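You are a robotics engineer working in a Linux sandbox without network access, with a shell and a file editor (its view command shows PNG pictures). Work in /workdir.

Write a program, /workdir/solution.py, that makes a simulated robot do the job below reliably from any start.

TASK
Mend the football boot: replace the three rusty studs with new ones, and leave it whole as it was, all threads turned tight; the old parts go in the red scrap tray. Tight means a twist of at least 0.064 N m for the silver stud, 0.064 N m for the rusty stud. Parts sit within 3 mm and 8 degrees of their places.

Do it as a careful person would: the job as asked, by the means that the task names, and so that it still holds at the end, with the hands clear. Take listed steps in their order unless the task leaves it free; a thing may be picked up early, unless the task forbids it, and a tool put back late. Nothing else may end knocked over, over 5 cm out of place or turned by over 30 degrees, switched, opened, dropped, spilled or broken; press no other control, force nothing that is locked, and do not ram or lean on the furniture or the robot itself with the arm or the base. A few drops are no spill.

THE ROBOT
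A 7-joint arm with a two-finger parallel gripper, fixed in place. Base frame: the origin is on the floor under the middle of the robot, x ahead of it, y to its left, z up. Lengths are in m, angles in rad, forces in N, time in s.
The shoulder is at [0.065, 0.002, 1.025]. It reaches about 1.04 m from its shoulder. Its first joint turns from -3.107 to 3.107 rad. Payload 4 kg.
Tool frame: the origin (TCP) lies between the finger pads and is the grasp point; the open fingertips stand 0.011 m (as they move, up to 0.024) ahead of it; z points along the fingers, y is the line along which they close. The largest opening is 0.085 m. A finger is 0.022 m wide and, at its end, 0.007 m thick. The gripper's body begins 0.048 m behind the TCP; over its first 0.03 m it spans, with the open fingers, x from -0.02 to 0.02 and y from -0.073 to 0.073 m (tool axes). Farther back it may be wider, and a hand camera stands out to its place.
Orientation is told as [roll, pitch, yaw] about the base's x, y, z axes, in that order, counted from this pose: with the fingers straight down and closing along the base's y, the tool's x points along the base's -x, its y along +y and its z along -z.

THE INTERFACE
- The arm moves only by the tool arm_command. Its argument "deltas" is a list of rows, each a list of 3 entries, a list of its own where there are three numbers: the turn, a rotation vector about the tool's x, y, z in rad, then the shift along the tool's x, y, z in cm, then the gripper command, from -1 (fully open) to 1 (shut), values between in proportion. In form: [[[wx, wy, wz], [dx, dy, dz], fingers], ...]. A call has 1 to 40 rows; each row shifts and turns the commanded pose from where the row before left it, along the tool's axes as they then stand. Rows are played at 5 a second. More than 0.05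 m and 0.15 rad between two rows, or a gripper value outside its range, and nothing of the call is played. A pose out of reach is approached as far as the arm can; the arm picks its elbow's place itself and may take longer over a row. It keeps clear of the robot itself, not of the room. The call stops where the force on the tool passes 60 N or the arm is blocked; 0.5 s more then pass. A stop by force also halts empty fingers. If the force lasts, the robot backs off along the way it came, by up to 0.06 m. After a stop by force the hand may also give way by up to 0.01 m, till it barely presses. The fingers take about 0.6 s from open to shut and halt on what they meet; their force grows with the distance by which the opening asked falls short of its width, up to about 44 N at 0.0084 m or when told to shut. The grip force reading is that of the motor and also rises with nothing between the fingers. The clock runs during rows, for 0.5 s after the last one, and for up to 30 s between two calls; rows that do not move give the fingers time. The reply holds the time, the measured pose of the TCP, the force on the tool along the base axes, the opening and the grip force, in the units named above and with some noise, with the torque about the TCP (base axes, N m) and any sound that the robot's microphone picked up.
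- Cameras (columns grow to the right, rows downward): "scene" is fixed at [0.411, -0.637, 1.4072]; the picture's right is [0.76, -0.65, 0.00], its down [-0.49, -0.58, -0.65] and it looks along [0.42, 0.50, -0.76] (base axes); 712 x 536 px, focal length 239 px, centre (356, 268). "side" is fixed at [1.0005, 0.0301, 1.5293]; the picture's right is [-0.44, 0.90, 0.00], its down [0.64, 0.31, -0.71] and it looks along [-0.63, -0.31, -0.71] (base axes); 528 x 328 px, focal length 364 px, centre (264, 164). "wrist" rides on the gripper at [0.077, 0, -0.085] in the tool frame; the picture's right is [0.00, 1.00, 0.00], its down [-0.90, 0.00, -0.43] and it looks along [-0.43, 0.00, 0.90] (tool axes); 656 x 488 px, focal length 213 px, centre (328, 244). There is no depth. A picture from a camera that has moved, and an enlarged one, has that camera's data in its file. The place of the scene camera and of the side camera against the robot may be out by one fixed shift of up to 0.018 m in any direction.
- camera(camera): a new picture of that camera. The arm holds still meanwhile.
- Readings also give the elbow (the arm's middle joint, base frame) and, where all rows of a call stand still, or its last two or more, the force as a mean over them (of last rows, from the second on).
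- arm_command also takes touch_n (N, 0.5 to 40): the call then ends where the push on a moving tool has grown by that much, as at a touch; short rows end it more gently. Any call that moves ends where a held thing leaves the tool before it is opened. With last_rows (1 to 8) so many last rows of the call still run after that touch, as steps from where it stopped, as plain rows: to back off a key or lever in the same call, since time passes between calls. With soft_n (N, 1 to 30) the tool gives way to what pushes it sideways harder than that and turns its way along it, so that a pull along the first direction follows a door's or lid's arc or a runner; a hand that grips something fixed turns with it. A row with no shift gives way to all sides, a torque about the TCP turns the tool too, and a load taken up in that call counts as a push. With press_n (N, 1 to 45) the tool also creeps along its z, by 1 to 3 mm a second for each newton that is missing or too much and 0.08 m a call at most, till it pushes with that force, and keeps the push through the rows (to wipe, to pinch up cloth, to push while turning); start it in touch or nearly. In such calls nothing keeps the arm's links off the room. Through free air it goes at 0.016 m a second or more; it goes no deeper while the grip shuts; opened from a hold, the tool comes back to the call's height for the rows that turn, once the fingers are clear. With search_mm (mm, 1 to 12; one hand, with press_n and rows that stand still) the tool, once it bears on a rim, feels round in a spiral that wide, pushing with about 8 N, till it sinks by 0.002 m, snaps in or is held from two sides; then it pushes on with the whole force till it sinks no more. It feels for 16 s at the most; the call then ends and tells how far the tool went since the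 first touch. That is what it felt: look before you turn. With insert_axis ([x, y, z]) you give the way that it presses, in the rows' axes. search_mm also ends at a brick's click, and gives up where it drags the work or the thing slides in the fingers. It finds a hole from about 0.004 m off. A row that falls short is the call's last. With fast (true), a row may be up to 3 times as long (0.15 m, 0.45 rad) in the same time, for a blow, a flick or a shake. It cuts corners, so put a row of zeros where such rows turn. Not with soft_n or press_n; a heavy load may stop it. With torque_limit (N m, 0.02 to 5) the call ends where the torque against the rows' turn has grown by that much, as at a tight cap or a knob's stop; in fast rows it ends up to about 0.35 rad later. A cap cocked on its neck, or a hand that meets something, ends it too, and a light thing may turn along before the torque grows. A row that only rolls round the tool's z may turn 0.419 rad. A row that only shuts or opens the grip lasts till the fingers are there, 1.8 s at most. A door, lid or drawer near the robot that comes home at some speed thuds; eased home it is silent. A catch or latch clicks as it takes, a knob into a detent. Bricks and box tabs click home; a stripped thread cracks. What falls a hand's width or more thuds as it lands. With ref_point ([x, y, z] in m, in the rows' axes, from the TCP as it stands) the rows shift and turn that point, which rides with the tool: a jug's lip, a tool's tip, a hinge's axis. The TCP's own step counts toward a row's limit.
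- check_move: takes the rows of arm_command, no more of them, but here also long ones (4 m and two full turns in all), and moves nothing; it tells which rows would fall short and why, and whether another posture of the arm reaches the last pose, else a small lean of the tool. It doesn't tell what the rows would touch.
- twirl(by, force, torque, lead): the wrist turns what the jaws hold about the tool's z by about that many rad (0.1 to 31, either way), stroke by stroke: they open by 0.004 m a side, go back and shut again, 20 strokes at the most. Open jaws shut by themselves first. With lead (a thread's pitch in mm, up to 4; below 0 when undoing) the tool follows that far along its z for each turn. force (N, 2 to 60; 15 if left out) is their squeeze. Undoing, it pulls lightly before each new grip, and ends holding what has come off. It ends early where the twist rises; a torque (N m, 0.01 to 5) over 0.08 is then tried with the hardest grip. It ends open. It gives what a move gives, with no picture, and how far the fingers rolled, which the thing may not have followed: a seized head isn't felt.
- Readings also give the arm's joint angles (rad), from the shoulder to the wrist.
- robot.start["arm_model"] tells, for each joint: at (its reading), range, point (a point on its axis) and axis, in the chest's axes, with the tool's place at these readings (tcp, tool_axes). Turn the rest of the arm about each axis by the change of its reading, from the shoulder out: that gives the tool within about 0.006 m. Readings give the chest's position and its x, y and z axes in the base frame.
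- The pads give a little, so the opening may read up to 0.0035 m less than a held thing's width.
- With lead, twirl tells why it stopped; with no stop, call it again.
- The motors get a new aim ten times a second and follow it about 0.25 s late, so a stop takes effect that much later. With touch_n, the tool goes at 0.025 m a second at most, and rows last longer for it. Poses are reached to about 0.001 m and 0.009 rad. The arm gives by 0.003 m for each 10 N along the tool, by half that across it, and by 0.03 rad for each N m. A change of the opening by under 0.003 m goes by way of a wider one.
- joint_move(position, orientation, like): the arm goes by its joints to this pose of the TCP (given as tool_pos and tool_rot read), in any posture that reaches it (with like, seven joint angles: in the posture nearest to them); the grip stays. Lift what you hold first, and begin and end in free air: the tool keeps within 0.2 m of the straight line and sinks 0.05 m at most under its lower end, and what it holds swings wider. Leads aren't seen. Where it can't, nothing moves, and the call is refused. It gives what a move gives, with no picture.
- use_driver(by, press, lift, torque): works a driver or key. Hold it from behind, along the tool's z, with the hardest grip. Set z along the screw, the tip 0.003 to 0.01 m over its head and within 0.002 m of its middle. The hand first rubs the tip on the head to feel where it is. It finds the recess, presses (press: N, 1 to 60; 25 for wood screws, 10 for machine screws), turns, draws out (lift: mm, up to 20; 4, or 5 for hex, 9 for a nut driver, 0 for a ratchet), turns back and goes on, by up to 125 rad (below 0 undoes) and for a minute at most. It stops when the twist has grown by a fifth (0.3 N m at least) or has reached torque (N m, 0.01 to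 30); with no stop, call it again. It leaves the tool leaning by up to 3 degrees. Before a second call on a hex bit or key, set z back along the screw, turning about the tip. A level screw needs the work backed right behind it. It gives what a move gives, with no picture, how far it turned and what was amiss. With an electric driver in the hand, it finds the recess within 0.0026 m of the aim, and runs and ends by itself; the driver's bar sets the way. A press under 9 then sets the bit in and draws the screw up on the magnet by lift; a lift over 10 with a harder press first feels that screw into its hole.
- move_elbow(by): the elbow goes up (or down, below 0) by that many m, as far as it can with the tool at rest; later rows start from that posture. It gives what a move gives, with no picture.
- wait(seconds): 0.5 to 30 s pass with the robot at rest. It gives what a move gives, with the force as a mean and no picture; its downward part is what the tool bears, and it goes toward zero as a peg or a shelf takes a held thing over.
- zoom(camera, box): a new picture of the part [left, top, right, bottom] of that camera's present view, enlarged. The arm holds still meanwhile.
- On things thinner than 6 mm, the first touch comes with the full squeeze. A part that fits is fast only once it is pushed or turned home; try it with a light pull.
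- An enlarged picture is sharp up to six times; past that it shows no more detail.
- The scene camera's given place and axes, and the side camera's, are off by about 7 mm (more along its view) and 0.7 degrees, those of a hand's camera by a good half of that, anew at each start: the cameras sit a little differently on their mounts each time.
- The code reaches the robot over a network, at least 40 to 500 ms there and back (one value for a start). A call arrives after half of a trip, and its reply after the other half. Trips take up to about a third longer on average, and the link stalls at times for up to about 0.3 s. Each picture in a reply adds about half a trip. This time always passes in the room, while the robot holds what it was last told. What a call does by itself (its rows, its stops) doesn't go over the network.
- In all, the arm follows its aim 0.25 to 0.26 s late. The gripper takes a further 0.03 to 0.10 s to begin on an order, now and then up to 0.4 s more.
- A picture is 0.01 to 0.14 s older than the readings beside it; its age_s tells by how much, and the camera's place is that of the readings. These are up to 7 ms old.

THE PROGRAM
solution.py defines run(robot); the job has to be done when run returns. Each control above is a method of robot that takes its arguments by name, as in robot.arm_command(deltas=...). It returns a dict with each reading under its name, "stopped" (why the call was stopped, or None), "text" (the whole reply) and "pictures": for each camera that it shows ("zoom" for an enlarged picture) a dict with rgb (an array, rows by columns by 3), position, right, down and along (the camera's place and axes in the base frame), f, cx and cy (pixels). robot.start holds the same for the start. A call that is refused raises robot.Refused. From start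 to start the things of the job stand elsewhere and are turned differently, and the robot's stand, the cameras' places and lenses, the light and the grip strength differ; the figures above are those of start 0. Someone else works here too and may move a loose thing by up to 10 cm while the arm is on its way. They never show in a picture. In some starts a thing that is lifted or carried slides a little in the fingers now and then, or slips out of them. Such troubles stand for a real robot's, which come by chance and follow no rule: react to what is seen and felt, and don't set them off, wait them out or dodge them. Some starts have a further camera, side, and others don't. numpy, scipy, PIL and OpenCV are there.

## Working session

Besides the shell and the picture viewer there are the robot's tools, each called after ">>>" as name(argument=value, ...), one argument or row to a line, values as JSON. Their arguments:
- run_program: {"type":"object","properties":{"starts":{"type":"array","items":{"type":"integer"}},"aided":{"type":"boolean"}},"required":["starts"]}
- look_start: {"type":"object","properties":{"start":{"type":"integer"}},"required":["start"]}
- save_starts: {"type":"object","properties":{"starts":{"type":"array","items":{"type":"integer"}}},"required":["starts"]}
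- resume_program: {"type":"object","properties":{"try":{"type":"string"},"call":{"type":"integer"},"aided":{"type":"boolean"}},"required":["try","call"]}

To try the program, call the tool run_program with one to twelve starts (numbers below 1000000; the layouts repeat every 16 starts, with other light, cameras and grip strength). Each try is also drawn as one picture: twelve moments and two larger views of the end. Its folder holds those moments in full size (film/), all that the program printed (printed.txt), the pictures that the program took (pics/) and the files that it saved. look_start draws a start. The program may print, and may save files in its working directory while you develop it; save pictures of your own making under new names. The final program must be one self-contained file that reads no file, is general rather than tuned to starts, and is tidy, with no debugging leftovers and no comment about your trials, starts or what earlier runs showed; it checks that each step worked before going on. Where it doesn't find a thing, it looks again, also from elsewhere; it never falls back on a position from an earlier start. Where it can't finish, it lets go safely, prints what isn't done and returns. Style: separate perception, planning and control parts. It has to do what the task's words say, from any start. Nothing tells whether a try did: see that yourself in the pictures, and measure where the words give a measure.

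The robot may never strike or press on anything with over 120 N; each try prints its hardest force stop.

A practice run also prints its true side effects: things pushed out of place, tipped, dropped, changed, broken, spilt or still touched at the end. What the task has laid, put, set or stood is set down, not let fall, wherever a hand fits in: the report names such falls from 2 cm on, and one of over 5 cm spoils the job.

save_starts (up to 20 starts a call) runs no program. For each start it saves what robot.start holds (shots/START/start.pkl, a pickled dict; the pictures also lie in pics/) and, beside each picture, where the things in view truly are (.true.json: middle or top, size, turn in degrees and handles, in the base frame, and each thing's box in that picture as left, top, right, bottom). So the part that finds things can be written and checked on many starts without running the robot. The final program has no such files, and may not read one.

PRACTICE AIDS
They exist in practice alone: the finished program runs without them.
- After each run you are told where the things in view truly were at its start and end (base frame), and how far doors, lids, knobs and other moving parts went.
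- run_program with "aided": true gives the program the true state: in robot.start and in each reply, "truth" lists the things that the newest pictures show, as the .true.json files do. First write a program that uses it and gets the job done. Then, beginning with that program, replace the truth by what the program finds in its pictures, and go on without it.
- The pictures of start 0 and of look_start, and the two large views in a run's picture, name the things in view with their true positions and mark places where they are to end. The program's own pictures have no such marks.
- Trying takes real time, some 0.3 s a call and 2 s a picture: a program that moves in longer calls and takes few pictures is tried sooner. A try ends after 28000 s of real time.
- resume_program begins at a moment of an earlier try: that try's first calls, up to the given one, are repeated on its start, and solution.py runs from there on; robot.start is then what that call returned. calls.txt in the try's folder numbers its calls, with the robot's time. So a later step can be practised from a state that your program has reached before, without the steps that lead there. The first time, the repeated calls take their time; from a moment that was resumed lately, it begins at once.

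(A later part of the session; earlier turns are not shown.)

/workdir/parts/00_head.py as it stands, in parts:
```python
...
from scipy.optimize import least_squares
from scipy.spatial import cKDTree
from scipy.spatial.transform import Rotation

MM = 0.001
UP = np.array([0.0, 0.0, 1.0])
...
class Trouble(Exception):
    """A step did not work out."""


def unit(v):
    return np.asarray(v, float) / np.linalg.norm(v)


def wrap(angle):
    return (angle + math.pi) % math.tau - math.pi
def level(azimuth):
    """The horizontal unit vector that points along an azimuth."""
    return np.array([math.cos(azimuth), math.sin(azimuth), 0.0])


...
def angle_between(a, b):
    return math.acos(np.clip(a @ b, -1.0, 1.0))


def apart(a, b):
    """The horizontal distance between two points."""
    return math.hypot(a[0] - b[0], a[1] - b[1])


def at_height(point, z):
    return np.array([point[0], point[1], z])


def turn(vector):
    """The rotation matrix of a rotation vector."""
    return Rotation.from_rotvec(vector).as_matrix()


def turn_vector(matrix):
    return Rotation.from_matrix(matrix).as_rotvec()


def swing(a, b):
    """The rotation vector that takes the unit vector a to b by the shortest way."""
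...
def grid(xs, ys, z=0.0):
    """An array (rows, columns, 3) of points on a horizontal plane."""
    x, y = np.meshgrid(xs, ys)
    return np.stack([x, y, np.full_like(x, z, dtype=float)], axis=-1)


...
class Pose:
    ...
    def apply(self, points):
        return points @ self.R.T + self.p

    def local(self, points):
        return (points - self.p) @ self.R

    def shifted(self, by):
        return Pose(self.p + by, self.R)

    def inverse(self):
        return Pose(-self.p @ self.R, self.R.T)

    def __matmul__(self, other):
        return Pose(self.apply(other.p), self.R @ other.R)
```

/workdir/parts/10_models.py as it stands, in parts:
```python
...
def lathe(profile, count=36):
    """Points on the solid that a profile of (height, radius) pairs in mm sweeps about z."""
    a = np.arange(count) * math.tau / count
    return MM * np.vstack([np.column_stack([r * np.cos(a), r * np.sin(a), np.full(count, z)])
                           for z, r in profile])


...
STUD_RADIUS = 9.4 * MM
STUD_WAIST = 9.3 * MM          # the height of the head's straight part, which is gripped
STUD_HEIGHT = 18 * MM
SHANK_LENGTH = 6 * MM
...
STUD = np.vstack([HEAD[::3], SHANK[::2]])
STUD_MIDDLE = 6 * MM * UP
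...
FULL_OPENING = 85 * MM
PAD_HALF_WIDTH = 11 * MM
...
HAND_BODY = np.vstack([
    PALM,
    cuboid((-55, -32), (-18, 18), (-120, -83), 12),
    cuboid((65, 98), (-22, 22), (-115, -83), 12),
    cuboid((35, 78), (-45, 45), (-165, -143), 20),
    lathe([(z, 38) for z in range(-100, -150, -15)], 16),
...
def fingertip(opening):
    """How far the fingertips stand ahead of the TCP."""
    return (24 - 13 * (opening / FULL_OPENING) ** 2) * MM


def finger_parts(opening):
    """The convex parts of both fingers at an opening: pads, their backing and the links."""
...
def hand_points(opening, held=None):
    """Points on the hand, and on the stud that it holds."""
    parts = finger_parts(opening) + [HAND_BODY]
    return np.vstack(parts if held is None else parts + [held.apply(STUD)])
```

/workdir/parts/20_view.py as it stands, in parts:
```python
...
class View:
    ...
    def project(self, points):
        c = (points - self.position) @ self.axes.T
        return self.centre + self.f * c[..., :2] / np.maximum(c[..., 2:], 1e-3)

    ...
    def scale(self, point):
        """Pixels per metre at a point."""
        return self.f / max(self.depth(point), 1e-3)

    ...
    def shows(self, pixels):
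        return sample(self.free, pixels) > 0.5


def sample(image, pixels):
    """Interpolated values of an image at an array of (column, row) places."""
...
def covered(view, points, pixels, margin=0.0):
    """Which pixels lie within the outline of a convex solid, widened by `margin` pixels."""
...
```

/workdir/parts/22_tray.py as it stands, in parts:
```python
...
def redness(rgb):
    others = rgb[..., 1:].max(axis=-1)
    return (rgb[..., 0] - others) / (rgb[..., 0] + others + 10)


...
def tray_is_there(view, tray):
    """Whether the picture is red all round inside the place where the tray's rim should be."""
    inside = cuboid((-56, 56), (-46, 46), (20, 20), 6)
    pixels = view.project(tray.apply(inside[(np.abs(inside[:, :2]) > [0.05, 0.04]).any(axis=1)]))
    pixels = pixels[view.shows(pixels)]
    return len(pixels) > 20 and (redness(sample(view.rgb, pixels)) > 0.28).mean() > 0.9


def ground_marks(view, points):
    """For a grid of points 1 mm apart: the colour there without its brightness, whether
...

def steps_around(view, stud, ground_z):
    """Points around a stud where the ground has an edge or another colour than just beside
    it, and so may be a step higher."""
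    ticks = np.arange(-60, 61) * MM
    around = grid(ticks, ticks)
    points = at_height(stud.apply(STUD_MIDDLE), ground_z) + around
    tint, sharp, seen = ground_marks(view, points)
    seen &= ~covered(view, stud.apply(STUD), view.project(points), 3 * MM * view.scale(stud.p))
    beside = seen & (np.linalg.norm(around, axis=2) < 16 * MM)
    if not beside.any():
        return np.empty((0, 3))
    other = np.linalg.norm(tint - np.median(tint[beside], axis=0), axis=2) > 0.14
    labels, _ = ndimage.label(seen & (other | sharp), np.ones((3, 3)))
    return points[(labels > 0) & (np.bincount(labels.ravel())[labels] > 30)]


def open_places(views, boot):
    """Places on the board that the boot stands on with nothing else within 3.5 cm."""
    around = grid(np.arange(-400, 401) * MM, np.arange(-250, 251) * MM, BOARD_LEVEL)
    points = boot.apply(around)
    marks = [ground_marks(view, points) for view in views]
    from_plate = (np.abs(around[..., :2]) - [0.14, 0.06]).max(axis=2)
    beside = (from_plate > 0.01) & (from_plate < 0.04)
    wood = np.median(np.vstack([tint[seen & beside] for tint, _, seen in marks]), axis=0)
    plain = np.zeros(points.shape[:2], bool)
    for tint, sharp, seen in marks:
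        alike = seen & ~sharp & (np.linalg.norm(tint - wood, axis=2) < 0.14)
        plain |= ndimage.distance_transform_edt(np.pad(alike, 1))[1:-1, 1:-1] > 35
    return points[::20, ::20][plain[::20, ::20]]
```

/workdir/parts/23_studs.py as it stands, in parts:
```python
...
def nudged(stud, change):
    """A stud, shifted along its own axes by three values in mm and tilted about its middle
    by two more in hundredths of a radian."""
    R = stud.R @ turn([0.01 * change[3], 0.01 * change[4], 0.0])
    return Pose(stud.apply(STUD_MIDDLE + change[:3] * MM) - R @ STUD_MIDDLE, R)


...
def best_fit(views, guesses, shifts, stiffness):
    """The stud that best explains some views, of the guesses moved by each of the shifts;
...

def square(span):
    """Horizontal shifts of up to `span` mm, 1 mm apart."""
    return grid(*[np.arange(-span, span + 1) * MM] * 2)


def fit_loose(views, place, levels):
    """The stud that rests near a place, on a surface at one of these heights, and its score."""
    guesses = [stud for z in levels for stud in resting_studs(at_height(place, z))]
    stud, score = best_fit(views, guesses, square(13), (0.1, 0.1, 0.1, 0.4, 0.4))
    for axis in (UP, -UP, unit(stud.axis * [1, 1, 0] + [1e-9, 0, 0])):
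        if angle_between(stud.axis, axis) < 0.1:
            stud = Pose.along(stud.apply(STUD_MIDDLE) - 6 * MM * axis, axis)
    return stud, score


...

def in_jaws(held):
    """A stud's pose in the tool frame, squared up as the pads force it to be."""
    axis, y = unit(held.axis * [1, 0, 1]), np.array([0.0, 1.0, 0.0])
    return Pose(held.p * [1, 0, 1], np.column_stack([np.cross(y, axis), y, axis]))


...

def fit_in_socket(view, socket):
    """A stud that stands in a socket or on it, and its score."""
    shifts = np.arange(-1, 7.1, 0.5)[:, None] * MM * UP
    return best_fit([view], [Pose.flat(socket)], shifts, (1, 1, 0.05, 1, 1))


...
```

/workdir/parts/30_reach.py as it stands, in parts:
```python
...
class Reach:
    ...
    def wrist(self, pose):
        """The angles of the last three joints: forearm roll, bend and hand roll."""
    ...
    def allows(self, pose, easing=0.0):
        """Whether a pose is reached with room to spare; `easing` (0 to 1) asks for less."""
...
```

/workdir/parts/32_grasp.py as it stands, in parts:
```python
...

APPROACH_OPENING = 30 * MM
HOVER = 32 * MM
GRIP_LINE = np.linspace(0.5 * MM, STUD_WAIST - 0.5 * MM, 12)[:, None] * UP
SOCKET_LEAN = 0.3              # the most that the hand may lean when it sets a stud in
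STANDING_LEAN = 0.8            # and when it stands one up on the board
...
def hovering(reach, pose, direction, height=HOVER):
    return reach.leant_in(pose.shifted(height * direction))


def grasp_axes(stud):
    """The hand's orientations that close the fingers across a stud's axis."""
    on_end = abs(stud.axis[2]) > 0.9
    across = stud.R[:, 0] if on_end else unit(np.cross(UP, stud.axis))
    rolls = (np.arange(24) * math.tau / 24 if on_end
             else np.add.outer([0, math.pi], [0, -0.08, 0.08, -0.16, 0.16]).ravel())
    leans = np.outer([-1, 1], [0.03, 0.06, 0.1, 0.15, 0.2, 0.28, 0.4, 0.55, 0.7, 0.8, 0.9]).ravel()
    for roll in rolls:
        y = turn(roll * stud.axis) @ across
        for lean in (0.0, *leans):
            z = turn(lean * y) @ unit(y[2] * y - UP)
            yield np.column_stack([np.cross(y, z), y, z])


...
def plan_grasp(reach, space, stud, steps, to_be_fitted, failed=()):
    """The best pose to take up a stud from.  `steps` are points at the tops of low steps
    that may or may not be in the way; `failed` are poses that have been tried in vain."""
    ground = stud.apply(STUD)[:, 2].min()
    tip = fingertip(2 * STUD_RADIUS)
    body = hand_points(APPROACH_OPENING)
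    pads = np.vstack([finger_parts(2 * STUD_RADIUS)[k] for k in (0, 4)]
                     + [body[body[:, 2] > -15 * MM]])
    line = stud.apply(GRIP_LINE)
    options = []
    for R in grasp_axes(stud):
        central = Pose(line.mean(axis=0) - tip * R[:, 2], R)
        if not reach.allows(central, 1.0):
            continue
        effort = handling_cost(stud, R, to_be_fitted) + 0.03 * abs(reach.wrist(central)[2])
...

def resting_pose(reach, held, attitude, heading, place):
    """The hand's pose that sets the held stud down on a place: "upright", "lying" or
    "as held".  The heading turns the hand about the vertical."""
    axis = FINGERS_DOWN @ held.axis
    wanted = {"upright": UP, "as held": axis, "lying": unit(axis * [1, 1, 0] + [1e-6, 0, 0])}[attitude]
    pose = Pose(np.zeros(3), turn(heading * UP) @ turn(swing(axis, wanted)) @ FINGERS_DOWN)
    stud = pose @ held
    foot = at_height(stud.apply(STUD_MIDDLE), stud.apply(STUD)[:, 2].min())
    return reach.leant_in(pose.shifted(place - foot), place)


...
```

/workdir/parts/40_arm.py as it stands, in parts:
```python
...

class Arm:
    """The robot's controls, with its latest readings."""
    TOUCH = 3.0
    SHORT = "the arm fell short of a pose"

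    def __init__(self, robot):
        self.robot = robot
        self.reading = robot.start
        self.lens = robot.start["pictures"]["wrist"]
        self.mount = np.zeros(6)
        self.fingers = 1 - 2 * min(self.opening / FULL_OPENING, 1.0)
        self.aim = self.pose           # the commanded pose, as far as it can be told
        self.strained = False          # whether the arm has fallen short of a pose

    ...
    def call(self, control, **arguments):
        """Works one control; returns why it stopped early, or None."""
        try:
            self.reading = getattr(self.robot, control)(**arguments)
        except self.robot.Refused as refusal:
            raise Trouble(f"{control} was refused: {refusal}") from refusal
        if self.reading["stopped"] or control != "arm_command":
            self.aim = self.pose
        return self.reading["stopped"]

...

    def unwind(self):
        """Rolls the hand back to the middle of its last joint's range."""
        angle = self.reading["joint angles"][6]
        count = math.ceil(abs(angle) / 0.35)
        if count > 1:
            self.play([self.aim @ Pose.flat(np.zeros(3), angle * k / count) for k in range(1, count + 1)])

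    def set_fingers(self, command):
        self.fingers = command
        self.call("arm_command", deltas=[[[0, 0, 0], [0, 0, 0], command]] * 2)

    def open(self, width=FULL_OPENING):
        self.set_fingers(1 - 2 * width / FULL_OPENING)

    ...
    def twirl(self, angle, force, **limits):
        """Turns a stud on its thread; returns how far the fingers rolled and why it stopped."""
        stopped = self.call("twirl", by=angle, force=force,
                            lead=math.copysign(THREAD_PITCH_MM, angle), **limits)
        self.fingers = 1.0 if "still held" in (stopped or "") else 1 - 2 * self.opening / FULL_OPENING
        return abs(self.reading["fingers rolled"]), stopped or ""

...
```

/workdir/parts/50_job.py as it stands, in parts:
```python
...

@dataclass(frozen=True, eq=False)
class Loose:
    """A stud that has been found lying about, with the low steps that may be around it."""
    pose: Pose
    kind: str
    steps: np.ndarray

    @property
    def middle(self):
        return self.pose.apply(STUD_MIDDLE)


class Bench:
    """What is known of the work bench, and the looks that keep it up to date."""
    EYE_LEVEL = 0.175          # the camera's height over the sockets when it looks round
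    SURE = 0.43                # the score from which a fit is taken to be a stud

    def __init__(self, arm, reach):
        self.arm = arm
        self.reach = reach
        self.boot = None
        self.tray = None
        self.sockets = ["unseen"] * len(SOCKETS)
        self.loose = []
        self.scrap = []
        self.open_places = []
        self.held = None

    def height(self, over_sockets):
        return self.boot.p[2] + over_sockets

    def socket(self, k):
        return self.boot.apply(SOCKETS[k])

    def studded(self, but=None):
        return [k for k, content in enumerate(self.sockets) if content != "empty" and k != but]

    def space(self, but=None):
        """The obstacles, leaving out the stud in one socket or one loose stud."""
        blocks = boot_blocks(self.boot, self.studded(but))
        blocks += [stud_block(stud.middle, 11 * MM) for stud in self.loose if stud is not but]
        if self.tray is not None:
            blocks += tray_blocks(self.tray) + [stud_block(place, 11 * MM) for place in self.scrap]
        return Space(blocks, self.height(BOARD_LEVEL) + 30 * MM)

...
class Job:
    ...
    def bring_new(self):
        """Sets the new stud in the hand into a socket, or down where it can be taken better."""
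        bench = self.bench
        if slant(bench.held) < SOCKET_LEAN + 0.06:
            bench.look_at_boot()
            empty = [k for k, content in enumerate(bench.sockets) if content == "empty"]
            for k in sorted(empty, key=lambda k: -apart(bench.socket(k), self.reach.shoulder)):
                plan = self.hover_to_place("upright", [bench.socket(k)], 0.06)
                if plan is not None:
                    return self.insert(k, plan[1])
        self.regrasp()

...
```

View /workdir/v/a.png

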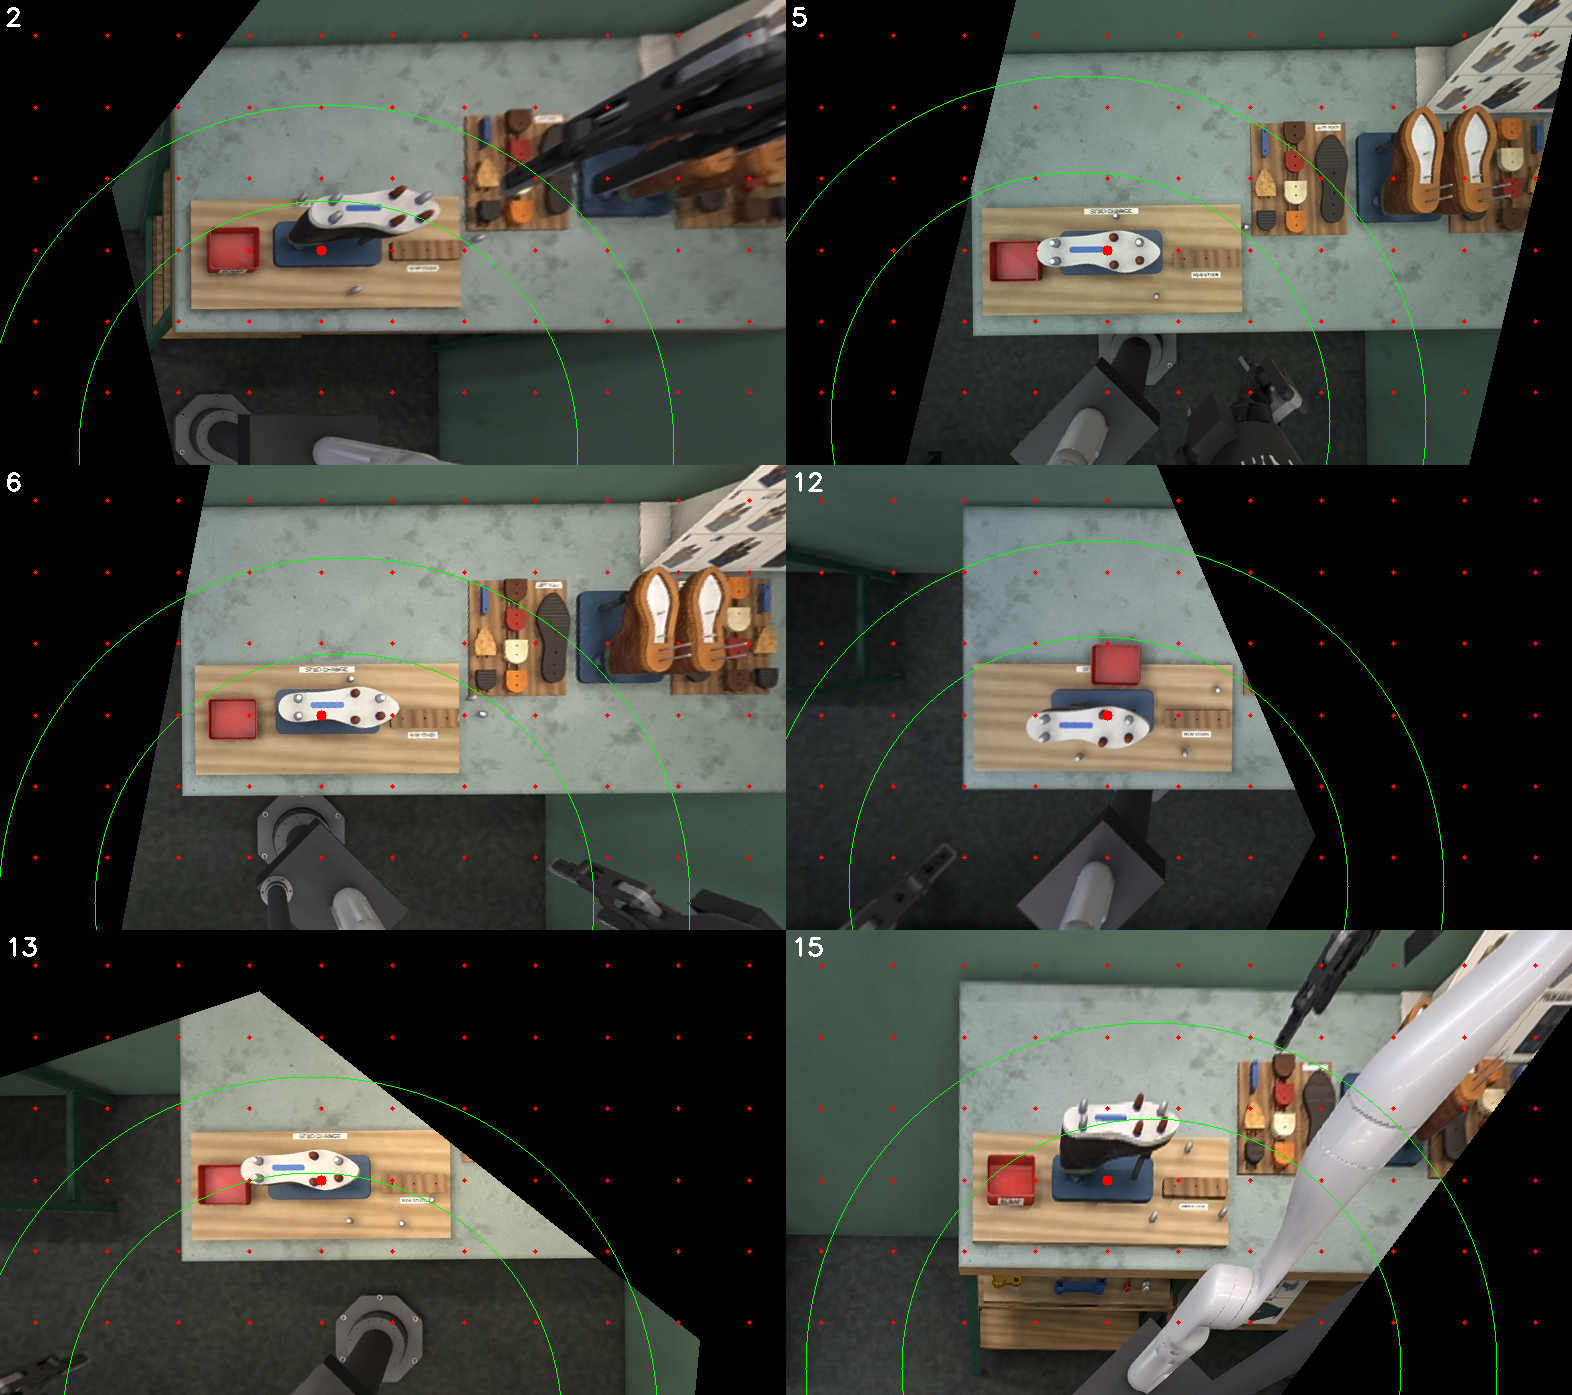

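```bash
cd /workdir && cp -r parts parts_v1 && python3 - <<'EOF'
def sub(p,a,b,n=1):
    s=open(p).read(); assert s.count(a)==n,(p,a,s.count(a)); open(p,'w').write(s.replace(a,b))
def cut(p,a,b,new):
    s=open(p).read(); i=s.index(a); j=s.index(b,i) if b else len(s); open(p,'w').write(s[:i]+new+s[j:])
H='parts/00_head.py'
sub(H,'from scipy.spatial import cKDTree\n','')
sub(H,'''    """A step did not work out."""
''','''    """A step did not work out."""
    weight = 1                 # how many of the step's attempts that uses up


class NotFound(Trouble):
    """A thorough search has been in vain."""
    weight = 3
''')
sub(H,'''    def __matmul__(self, other):''','''    def gap(self, other):
        """The distance to another pose, in which a turn counts with a lever of 15 cm."""
        return np.linalg.norm(other.p - self.p) + 0.15 * np.linalg.norm(turn_vector(self.R.T @ other.R))

    def __matmul__(self, other):''')

# ---------------- tray and ground
T='parts/22_tray.py'
sub(T,'''    pixels = pixels[view.shows(pixels)]
    return len(pixels) > 20 and (redness(sample(view.rgb, pixels)) > 0.28).mean() > 0.9
''','''    rgb = sample(view.rgb, pixels)[view.shows(pixels)]
    yellowness = np.maximum(rgb[:, 1] - rgb[:, 2], 0) / (rgb[:, 0] + rgb[:, 1] + 10)
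    return len(rgb) > 20 and (redness(rgb) - 1.5 * yellowness > 0.1).mean() > 0.85
''')
cut(T,'def steps_around','def open_places','''class Steps:
    """Where the ground around a stud has an edge or another colour than just beside it,
    and so may be a step higher, up to `top`."""
    SPAN = 60

    def __init__(self, view, stud, top):
        self.middle = at_height(stud.apply(STUD_MIDDLE), top)
        around = square(self.SPAN)
        points = at_height(self.middle, stud.apply(STUD)[:, 2].min()) + around
        tint, sharp, seen = ground_marks(view, points)
        seen &= ~covered(view, stud.apply(STUD), view.project(points), 3 * MM * view.scale(stud.p))
        beside = seen & (np.linalg.norm(around, axis=2) < 16 * MM)
        usual = np.median(tint[beside], axis=0) if beside.any() else tint
        other = np.linalg.norm(tint - usual, axis=2) > 0.14
        labels, _ = ndimage.label(seen & (other | sharp), np.ones((3, 3)))
        step = (labels > 0) & (np.bincount(labels.ravel())[labels] > 30)
        step[0, 0] = True
        self.distances = MM * (ndimage.distance_transform_edt(~step)
                               - ndimage.distance_transform_edt(step)).astype(np.float32)

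    def clearance(self, points):
        """How far the low ones of some points keep from the steps; negative on a step."""
        low = points[points[:, 2] < self.middle[2] + 1 * MM] - self.middle
        return sample(self.distances, low[:, :2] / MM + self.SPAN).min() if len(low) else math.inf


''')
cut('parts/23_studs.py','def square(span)','def fit_loose','')
sub(H,'''@dataclass(frozen=True, eq=False)
class Pose''','''def square(span):
    """Horizontal shifts of up to `span` mm, 1 mm apart."""
    return grid(*[np.arange(-span, span + 1) * MM] * 2)


@dataclass(frozen=True, eq=False)
class Pose''')

# ---------------- held studs
S='parts/23_studs.py'
cut(S,'def in_jaws','def fit_in_socket','''def lengthwise(held):
    """Whether a stud, given in the tool frame, has its two ends on the pads."""
    return abs(held.axis[1]) > 0.7


def in_jaws(held):
    """A stud's pose in the tool frame, squared up as the pads force it to be."""
    if lengthwise(held):
        R = turn(swing(UP, unit(held.axis * [0, 1, 0])))
    else:
        axis, y = unit(held.axis * [1, 0, 1]), np.array([0.0, 1.0, 0.0])
        R = np.column_stack([np.cross(y, axis), y, axis])
    return Pose(held.apply(STUD_MIDDLE) * [1, 0, 1] - R @ STUD_MIDDLE, R)


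def fit_held(view, held):
    """The pose in the tool frame of the stud between the fingers, and its score.  The stud
    is taken to sit about as before, unless another pose fits clearly better."""
    fits = []
    for pitches, span in (((-5, 0, 5), 2), (range(-60, 61, 10), 8)):
        guesses = [view.tool @ nudged(held, np.array([0, 0, 0, 0, pitch])) for pitch in pitches]
        shifts = square(span)[..., [0, 2, 1]] @ view.tool.R.T
        fits.append(best_fit([view], guesses, shifts, (0.1, 0.3, 0.2, 2, 0.15)))
    stud, score = fits[int(fits[1][1] > fits[0][1] + 0.04)]
    return in_jaws(view.tool.inverse() @ stud), score


''')

# ---------------- grasps
G='parts/32_grasp.py'
cut(G,'APPROACH_OPENING = 30','SOCKET_LEAN','''APPROACH_OPENING = 30 * MM
HOVER = 32 * MM
''')
cut(G,'def grasp_axes','def resting_pose','''@dataclass(frozen=True, eq=False)
class Grip:
    """A way to hold a stud: its width between the pads, and the points in its frame
    (midway between the pads) that they must cover."""
    width: float
    core: np.ndarray
    extra_cost: float

    @property
    def opening(self):
        return self.width + APPROACH_OPENING - 2 * STUD_RADIUS


ACROSS = Grip(2 * STUD_RADIUS, np.linspace(0.5 * MM, STUD_WAIST - 0.5 * MM, 12)[:, None] * UP, 0.0)
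ENDWISE = Grip(STUD_HEIGHT + SHANK_LENGTH, STUD_MIDDLE + lathe([(0, 4)], 12), 0.8)


def grip_of(held):
    return ENDWISE if lengthwise(held) else ACROSS


def grasp_axes(stud):
    """The grips that a resting stud allows, each with the hand's orientations for it."""
    if abs(stud.axis[2]) > 0.9:
        closings = [(ACROSS, stud.R @ level(a)) for a in np.arange(24) * math.tau / 24]
    else:
        closings = [(ACROSS, turn(roll * stud.axis) @ unit(np.cross(UP, stud.axis)))
                    for roll in np.add.outer([0, math.pi], [0, -0.08, 0.08, -0.16, 0.16]).ravel()]
        closings += [(ENDWISE, stud.axis), (ENDWISE, -stud.axis)]
    leans = np.outer([-1, 1], [0.03, 0.06, 0.1, 0.15, 0.2, 0.28, 0.4, 0.55, 0.7, 0.8, 0.9]).ravel()
    for grip, y in closings:
        for lean in (0.0, *leans):
            z = turn(lean * y) @ unit(y[2] * y - UP)
            yield grip, np.column_stack([np.cross(y, z), y, z])


def handling_cost(stud, R, to_be_fitted):
    """How much work is left after a stud has been taken up with this orientation."""
    lean, angle = angle_between(R[:, 2], -UP), angle_between(R[:, 2], -stud.axis)
    if not to_be_fitted:
        return lean
    if angle < STANDING_LEAN:
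        return angle + 0.6 * (angle > SOCKET_LEAN)
    to_lay_down = abs(angle - math.pi / 2)
    return 3.0 + 0.5 * lean + to_lay_down + 3.0 * (to_lay_down > STANDING_LEAN)


@functools.cache
def finger_ends(grip):
    """Points on the ends of the fingers, both open for a grip and shut on the stud."""
    points = np.vstack(finger_parts(grip.width) + finger_parts(grip.opening))
    return points[points[:, 2] > -12 * MM]


def grasp_options(reach, stud, to_be_fitted):
    """The poses in which the pads would hold a stud and stay clear of the ground, as
    (cost, grip, pose), the cheapest first."""
    ground = stud.apply(STUD)[:, 2].min()
    options = []
    for grip, R in grasp_axes(stud):
        core, tip = stud.apply(grip.core), fingertip(grip.width)
        central = Pose(core.mean(axis=0) - tip * R[:, 2], R)
        if not reach.allows(central, 1.0):
            continue
        effort = (handling_cost(stud, R, to_be_fitted) + grip.extra_cost
                  + 0.03 * abs(reach.wrist(central)[2]))
        lowest = central.apply(finger_ends(grip))[:, 2].min()
        for depth, aside in itertools.product((1.5, 3, 4.5, 6.5), (0, -3, 3, -6, 6)):
            shift = R @ [aside * MM, 0, depth * MM]
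            pose = central.shifted(shift)
            x, _, z = pose.local(core).T
            overlap = ((np.abs(x) < PAD_HALF_WIDTH) & (z < tip)).mean()
            if lowest + shift[2] > ground + 1.8 * MM and overlap > 0.6:
                options.append((effort + 0.025 * abs(aside) + 0.5 * (1 - overlap)
                                + 0.03 * abs(depth - 4.5), grip, pose))
    return sorted(options, key=lambda option: option[0])


def plan_grasp(reach, space, stud, steps, to_be_fitted, failed=()):
    """The best grip and pose to take up a stud with; `failed` are poses tried in vain."""
    bodies = {grip: hand_points(grip.opening) for grip in (ACROSS, ENDWISE)}
    best_cost, best = math.inf, None
    for cost, grip, pose in grasp_options(reach, stud, to_be_fitted):
        if cost >= best_cost:
            break
        gap = steps.clearance(pose.apply(finger_ends(grip))) / MM
        cost += 0.12 * np.clip(6 - gap, 0, 6) + 0.7 * np.clip(2 - gap, 0, 10)
        cost += sum(4 * max(0.0, 1 - pose.gap(other) / 0.08) for other in failed)
        if cost >= best_cost:
            continue
        above = hovering(reach, pose, -pose.axis)
        if not (reach.allows(pose) and reach.allows(above, 0.5)
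                and pose.apply(HAND_BODY)[:, 2].min() > space.ground):
            continue
        clearance = space.clearance([pose, pose.shifted(-HOVER / 2 * pose.axis), above], bodies[grip])
        cost += 0.06 * max(0.0, 10 - clearance / MM)
        if clearance > 1.5 * MM and cost < best_cost:
            best_cost, best = cost, (grip, pose)
    if best is None:
        raise Trouble("a stud lies where the hand can't get at it")
    return best


''')
sub(G,'''    body = hand_points(APPROACH_OPENING)
    spin =''','''    body = hand_points(grip_of(held).opening)
    spin =''')

# ---------------- arm
A='parts/40_arm.py'
sub(A,'''class Arm:''','''def subdivide(start, path, stride):
    """A path with so many poses put in that each is one row from the one before."""
    poses = [start]
    for pose in path:
        here = poses[-1]
        shift, rotation = pose.p - here.p, turn_vector(here.R.T @ pose.R)
        count = math.ceil(max(np.linalg.norm(shift) / stride, np.linalg.norm(rotation) / 0.14) - 1e-3)
        poses += [Pose(here.p + shift * k / count, here.R @ turn(rotation * k / count))
                  for k in range(1, count + 1)]
    return poses[1:]


class Arm:''')
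sub(A,'''    SHORT = "the arm fell short of a pose"
''','''    ARRIVED = 9 * MM
''')
cut(A,'        if self.reading["stopped"] or control','    def unwind','''        if self.reading["stopped"] or control != "arm_command" or "out of reach" in self.reading["text"]:
            self.aim = self.pose
        return self.reading["stopped"]

    def play(self, poses, **guards):
        """Commands one row for each of the poses; returns why it stopped early, or None."""
        steps = [a.inverse() @ b for a, b in zip([self.aim] + poses, poses)]
        self.aim = poses[-1]
        stopped = self.call("arm_command", **guards, deltas=[
            [turn_vector(step.R).tolist(), (100 * step.p).tolist(), self.fingers] for step in steps])
        miss = self.aim.inverse() @ self.pose
        share = 0.35 if self.aim.gap(self.pose) < self.ARRIVED else 1.0
        self.aim = self.aim @ Pose(share * miss.p, turn(share * turn_vector(miss.R)))
        return stopped

    def follow(self, path, stride=0.045, **guards):
        """Moves through these poses; returns why it didn't get to the last one, or None.
        Where the arm falls a little short on the way, it goes on from there."""
        shortfalls = 0
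        while path := subdivide(self.aim, path, stride):
            stopped = self.play(path[:40], **guards)
            if stopped:
                return stopped
            gaps = [self.pose.gap(pose) for pose in path[:40]]
            done = len(gaps)
            if gaps[-1] > self.ARRIVED:
                done = 1 + int(np.argmin(gaps))
                shortfalls += 1
                if shortfalls > 5 or done == len(path) or min(gaps) > 3 * self.ARRIVED:
                    self.strained = True
                    return "the arm fell short of a pose"
            path = path[done:]
        return None

    def settle(self, goal):
        """Takes out what is left of the way to a goal."""
        for _ in range(4):
            miss = goal.inverse() @ self.pose
            if np.linalg.norm(miss.p * [1, 1, 0.6]) < 0.9 * MM and np.abs(turn_vector(miss.R)).max() < 0.012:
                break
            if self.follow([goal]):
                break

    def feel(self, path, stride):
        """Creeps along a path; returns whether it felt a touch on the way."""
        stopped = self.follow(path, stride, touch_n=self.TOUCH)
        if stopped and "as much as was asked" not in stopped:
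            raise Trouble(f"a move was stopped: {stopped}")
        return bool(stopped)

''')
sub(A,"        self.set_fingers(1 - 2 * width / FULL_OPENING)","        self.set_fingers(finger_command(width))")
sub(A,"self.fingers = 1 - 2 * min(self.opening / FULL_OPENING, 1.0)","self.fingers = finger_command(self.opening)")
sub(A,"else 1 - 2 * self.opening / FULL_OPENING","else finger_command(self.opening)")
sub(A,"def subdivide(",'''def finger_command(opening):
    return float(np.clip(1 - 2 * opening / FULL_OPENING, -1.0, 1.0))


def subdivide(''')
EOF
grep -n "Steps\|steps" parts/50_job.py
```

```text
7:    """A stud that has been found lying about, with the low steps that may be around it."""
10:    steps: np.ndarray
189:        steps = steps_around(views[0], stud, ground)
190:        steps[:, 2] = self.height(BOARD_LEVEL if on_table else PLATE_LEVEL)
191:        return Loose(stud, stud_kind(views, stud), steps)
246:    """The steps of the repair, and which of them comes next."""
302:        grasp = plan_grasp(self.reach, bench.space(but=stud), stud.pose, stud.steps,
506:    def steps_due(self):
507:        """The steps that are still to do, the most pressing first: (name, action) pairs."""
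543:            due = [(name, action) for name, action in self.steps_due()
```

```bash
cd /workdir && wc -l parts/*.py && cat parts/00_head.py parts/10_models.py
```

```text
  133 parts/00_head.py
   93 parts/10_models.py
  118 parts/20_view.py
  140 parts/21_boot.py
   90 parts/22_tray.py
  213 parts/23_studs.py
  181 parts/30_reach.py
  174 parts/32_grasp.py
  156 parts/40_arm.py
  559 parts/50_job.py
 1857 total
"""Replace the three rusty studs of a football boot with new ones.

The file has four parts: models of the things, perception, planning and control.
The job itself, at the end, strings them together.  Units are m, rad, N and N m.
"""
import collections
import functools
import itertools
import math
from dataclasses import dataclass

import cv2
import numpy as np
from scipy import ndimage
from scipy.optimize import least_squares
from scipy.spatial.transform import Rotation

MM = 0.001
UP = np.array([0.0, 0.0, 1.0])
FINGERS_DOWN = np.diag([-1.0, 1.0, -1.0])


class Trouble(Exception):
    """A step did not work out."""
    weight = 1                 # how many of the step's attempts that uses up


class NotFound(Trouble):
    """A thorough search has been in vain."""
    weight = 3


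def unit(v):
    return np.asarray(v, float) / np.linalg.norm(v)


def wrap(angle):
    return (angle + math.pi) % math.tau - math.pi


def level(azimuth):
    """The horizontal unit vector that points along an azimuth."""
    return np.array([math.cos(azimuth), math.sin(azimuth), 0.0])


def azimuth_of(v):
    return math.atan2(v[1], v[0])


def angle_between(a, b):
    return math.acos(np.clip(a @ b, -1.0, 1.0))


def apart(a, b):
    """The horizontal distance between two points."""
    return math.hypot(a[0] - b[0], a[1] - b[1])


def at_height(point, z):
    return np.array([point[0], point[1], z])


def turn(vector):
    """The rotation matrix of a rotation vector."""
    return Rotation.from_rotvec(vector).as_matrix()


def turn_vector(matrix):
    return Rotation.from_matrix(matrix).as_rotvec()


def swing(a, b):
    """The rotation vector that takes the unit vector a to b by the shortest way."""
    normal = np.cross(a, b)
    size = np.linalg.norm(normal)
    if size < 1e-9:
        return np.array([angle_between(a, b), 0.0, 0.0])
    return normal / size * angle_between(a, b)


def grid(xs, ys, z=0.0):
    """An array (rows, columns, 3) of points on a horizontal plane."""
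    x, y = np.meshgrid(xs, ys)
    return np.stack([x, y, np.full_like(x, z, dtype=float)], axis=-1)


def square(span):
    """Horizontal shifts of up to `span` mm, 1 mm apart."""
    return grid(*[np.arange(-span, span + 1) * MM] * 2)


@dataclass(frozen=True, eq=False)
class Pose:
    """A place p and a rotation matrix R."""
    p: np.ndarray
    R: np.ndarray

    @staticmethod
    def flat(p, heading=0.0):
        return Pose(np.asarray(p, float), turn(heading * UP))

    @staticmethod
    def along(p, axis):
        return Pose(np.asarray(p, float), turn(swing(UP, axis)))

    @property
    def axis(self):
        return self.R[:, 2]

    @property
    def heading(self):
        return azimuth_of(self.R[:, 0])

    def apply(self, points):
        return points @ self.R.T + self.p

    def local(self, points):
        return (points - self.p) @ self.R

    def shifted(self, by):
        return Pose(self.p + by, self.R)

    def inverse(self):
        return Pose(-self.p @ self.R, self.R.T)

    def gap(self, other):
        """The distance to another pose, in which a turn counts with a lever of 15 cm."""
        return np.linalg.norm(other.p - self.p) + 0.15 * np.linalg.norm(turn_vector(self.R.T @ other.R))

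    def __matmul__(self, other):
        return Pose(self.apply(other.p), self.R @ other.R)


# ======================================================================================
# Models: the shapes of the things and of the hand
# ======================================================================================

def lathe(profile, count=36):
    """Points on the solid that a profile of (height, radius) pairs in mm sweeps about z."""
    a = np.arange(count) * math.tau / count
    return MM * np.vstack([np.column_stack([r * np.cos(a), r * np.sin(a), np.full(count, z)])
                           for z, r in profile])


def cuboid(xs, ys, zs, spacing):
    """Points on the faces of a box that is given by its spans in mm."""
    ticks = [np.linspace(a, b, 2 + int(abs(b - a) / spacing)) for a, b in (xs, ys, zs)]
    points = np.array(list(itertools.product(*ticks)))
    on_face = (points == points.min(axis=0)) | (points == points.max(axis=0))
    return MM * points[on_face.any(axis=1)]


# A stud's frame: the origin is under the middle of its head, z runs to the head's top.
STUD_RADIUS = 9.4 * MM
STUD_WAIST = 9.3 * MM          # the height of the head's straight part, which is gripped
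STUD_HEIGHT = 18 * MM
SHANK_LENGTH = 6 * MM
THREAD_PITCH_MM = 0.8
HEAD = lathe([(0, 9.25), (9, 9.25), (15.7, 6.9), (18, 5.1)])
HEAD_TOP = lathe([(18, 5.1)])
HEAD_BASE = lathe([(0, 9.25)])
SHANK = lathe([(0, 2.4), (-6, 2.4)], 16)
SHANK_CORE = lathe([(-1.5, 1.3), (-3, 1.3), (-4.5, 1.3)], 6)
STUD = np.vstack([HEAD[::3], SHANK[::2]])
STUD_MIDDLE = 6 * MM * UP

# The boot's frame: the origin is level with the sockets' rims, x runs to the toe.
SOCKETS = MM * np.array([(-94, -20, 0), (-94, 20, 0), (36, -30, 0), (36, 31, 0),
                         (93, -21, 0), (93, 19, 0)])
SOCKET_RING = lathe([(-2, 10.45), (-0.6, 10.45), (0, 9.75)])
SOLE_LEVEL = -2.4 * MM
STRIPE_MIDDLE = np.array([-26.5 * MM, 5 * MM, SOLE_LEVEL])
STRIPE_LENGTH = 77.7 * MM
STRIPE = np.vstack([STRIPE_MIDDLE + lathe([(0, 7)]) + [end * 31.85 * MM, 0, 0]
                    for end in (-1, 1)])
SOLE_EDGES = MM * np.array([       # x, left edge, right edge
    (-138, 0, 0), (-130, 19, -19), (-120, 27, -27), (-100, 33, -33), (-60, 34, -30),
    (-20, 37, -27), (0, 40, -32), (40, 46, -45), (60, 46, -47), (80, 41, -45),
    (100, 33, -37), (120, 21, -25), (138, 0, 0)])

# Levels, counted from the sockets' rims.
PLATE_LEVEL = -117 * MM
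BOARD_LEVEL = -127 * MM
TABLE_LEVEL = -141 * MM

# The tray's frame: the origin is under the middle of its floor, x runs along it.
TRAY_HALF = MM * np.array([65, 55])
TRAY_FLOOR = 4 * MM
TRAY_RIM = 28 * MM

# The hand, in the tool frame.
FULL_OPENING = 85 * MM
PAD_HALF_WIDTH = 11 * MM
CAMERA = Pose(np.array([0.077, 0.0, -0.085]),
              np.array([[0.0, -0.9028, -0.43], [1.0, 0.0, 0.0], [0.0, -0.43, 0.9028]]))
PALM = cuboid((-20, 20), (-43, 43), (-100, -48), 14)
HAND_BODY = np.vstack([
    PALM,
    cuboid((-55, -32), (-18, 18), (-120, -83), 12),
    cuboid((65, 98), (-22, 22), (-115, -83), 12),
    cuboid((35, 78), (-45, 45), (-165, -143), 20),
    lathe([(z, 38) for z in range(-100, -150, -15)], 16),
    lathe([(z, 48) for z in range(-160, -370, -25)], 12)])


def fingertip(opening):
    """How far the fingertips stand ahead of the TCP."""
    return (24 - 13 * (opening / FULL_OPENING) ** 2) * MM


def finger_parts(opening):
    """The convex parts of both fingers at an opening: pads, their backing and the links."""
    h, tip = opening / 2 / MM, fingertip(opening) / MM
    parts = [cuboid((-11, 11), (h, h + 7), (tip - 38, tip), 5),
             cuboid((-11, 11), (h + 7, h + 13), (tip - 38, tip - 5.5), 8),
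             cuboid((-14, 14), (h, h + 28), (tip - 58, tip - 38), 10),
             cuboid((-18, 18), (10, 64 + h / 4), (-80, tip - 62), 14)]
    return parts + [part * [1, -1, 1] for part in parts]


def hand_points(opening, held=None):
    """Points on the hand, and on the stud that it holds."""
    parts = finger_parts(opening) + [HAND_BODY]
    return np.vstack(parts if held is None else parts + [held.apply(STUD)])
```

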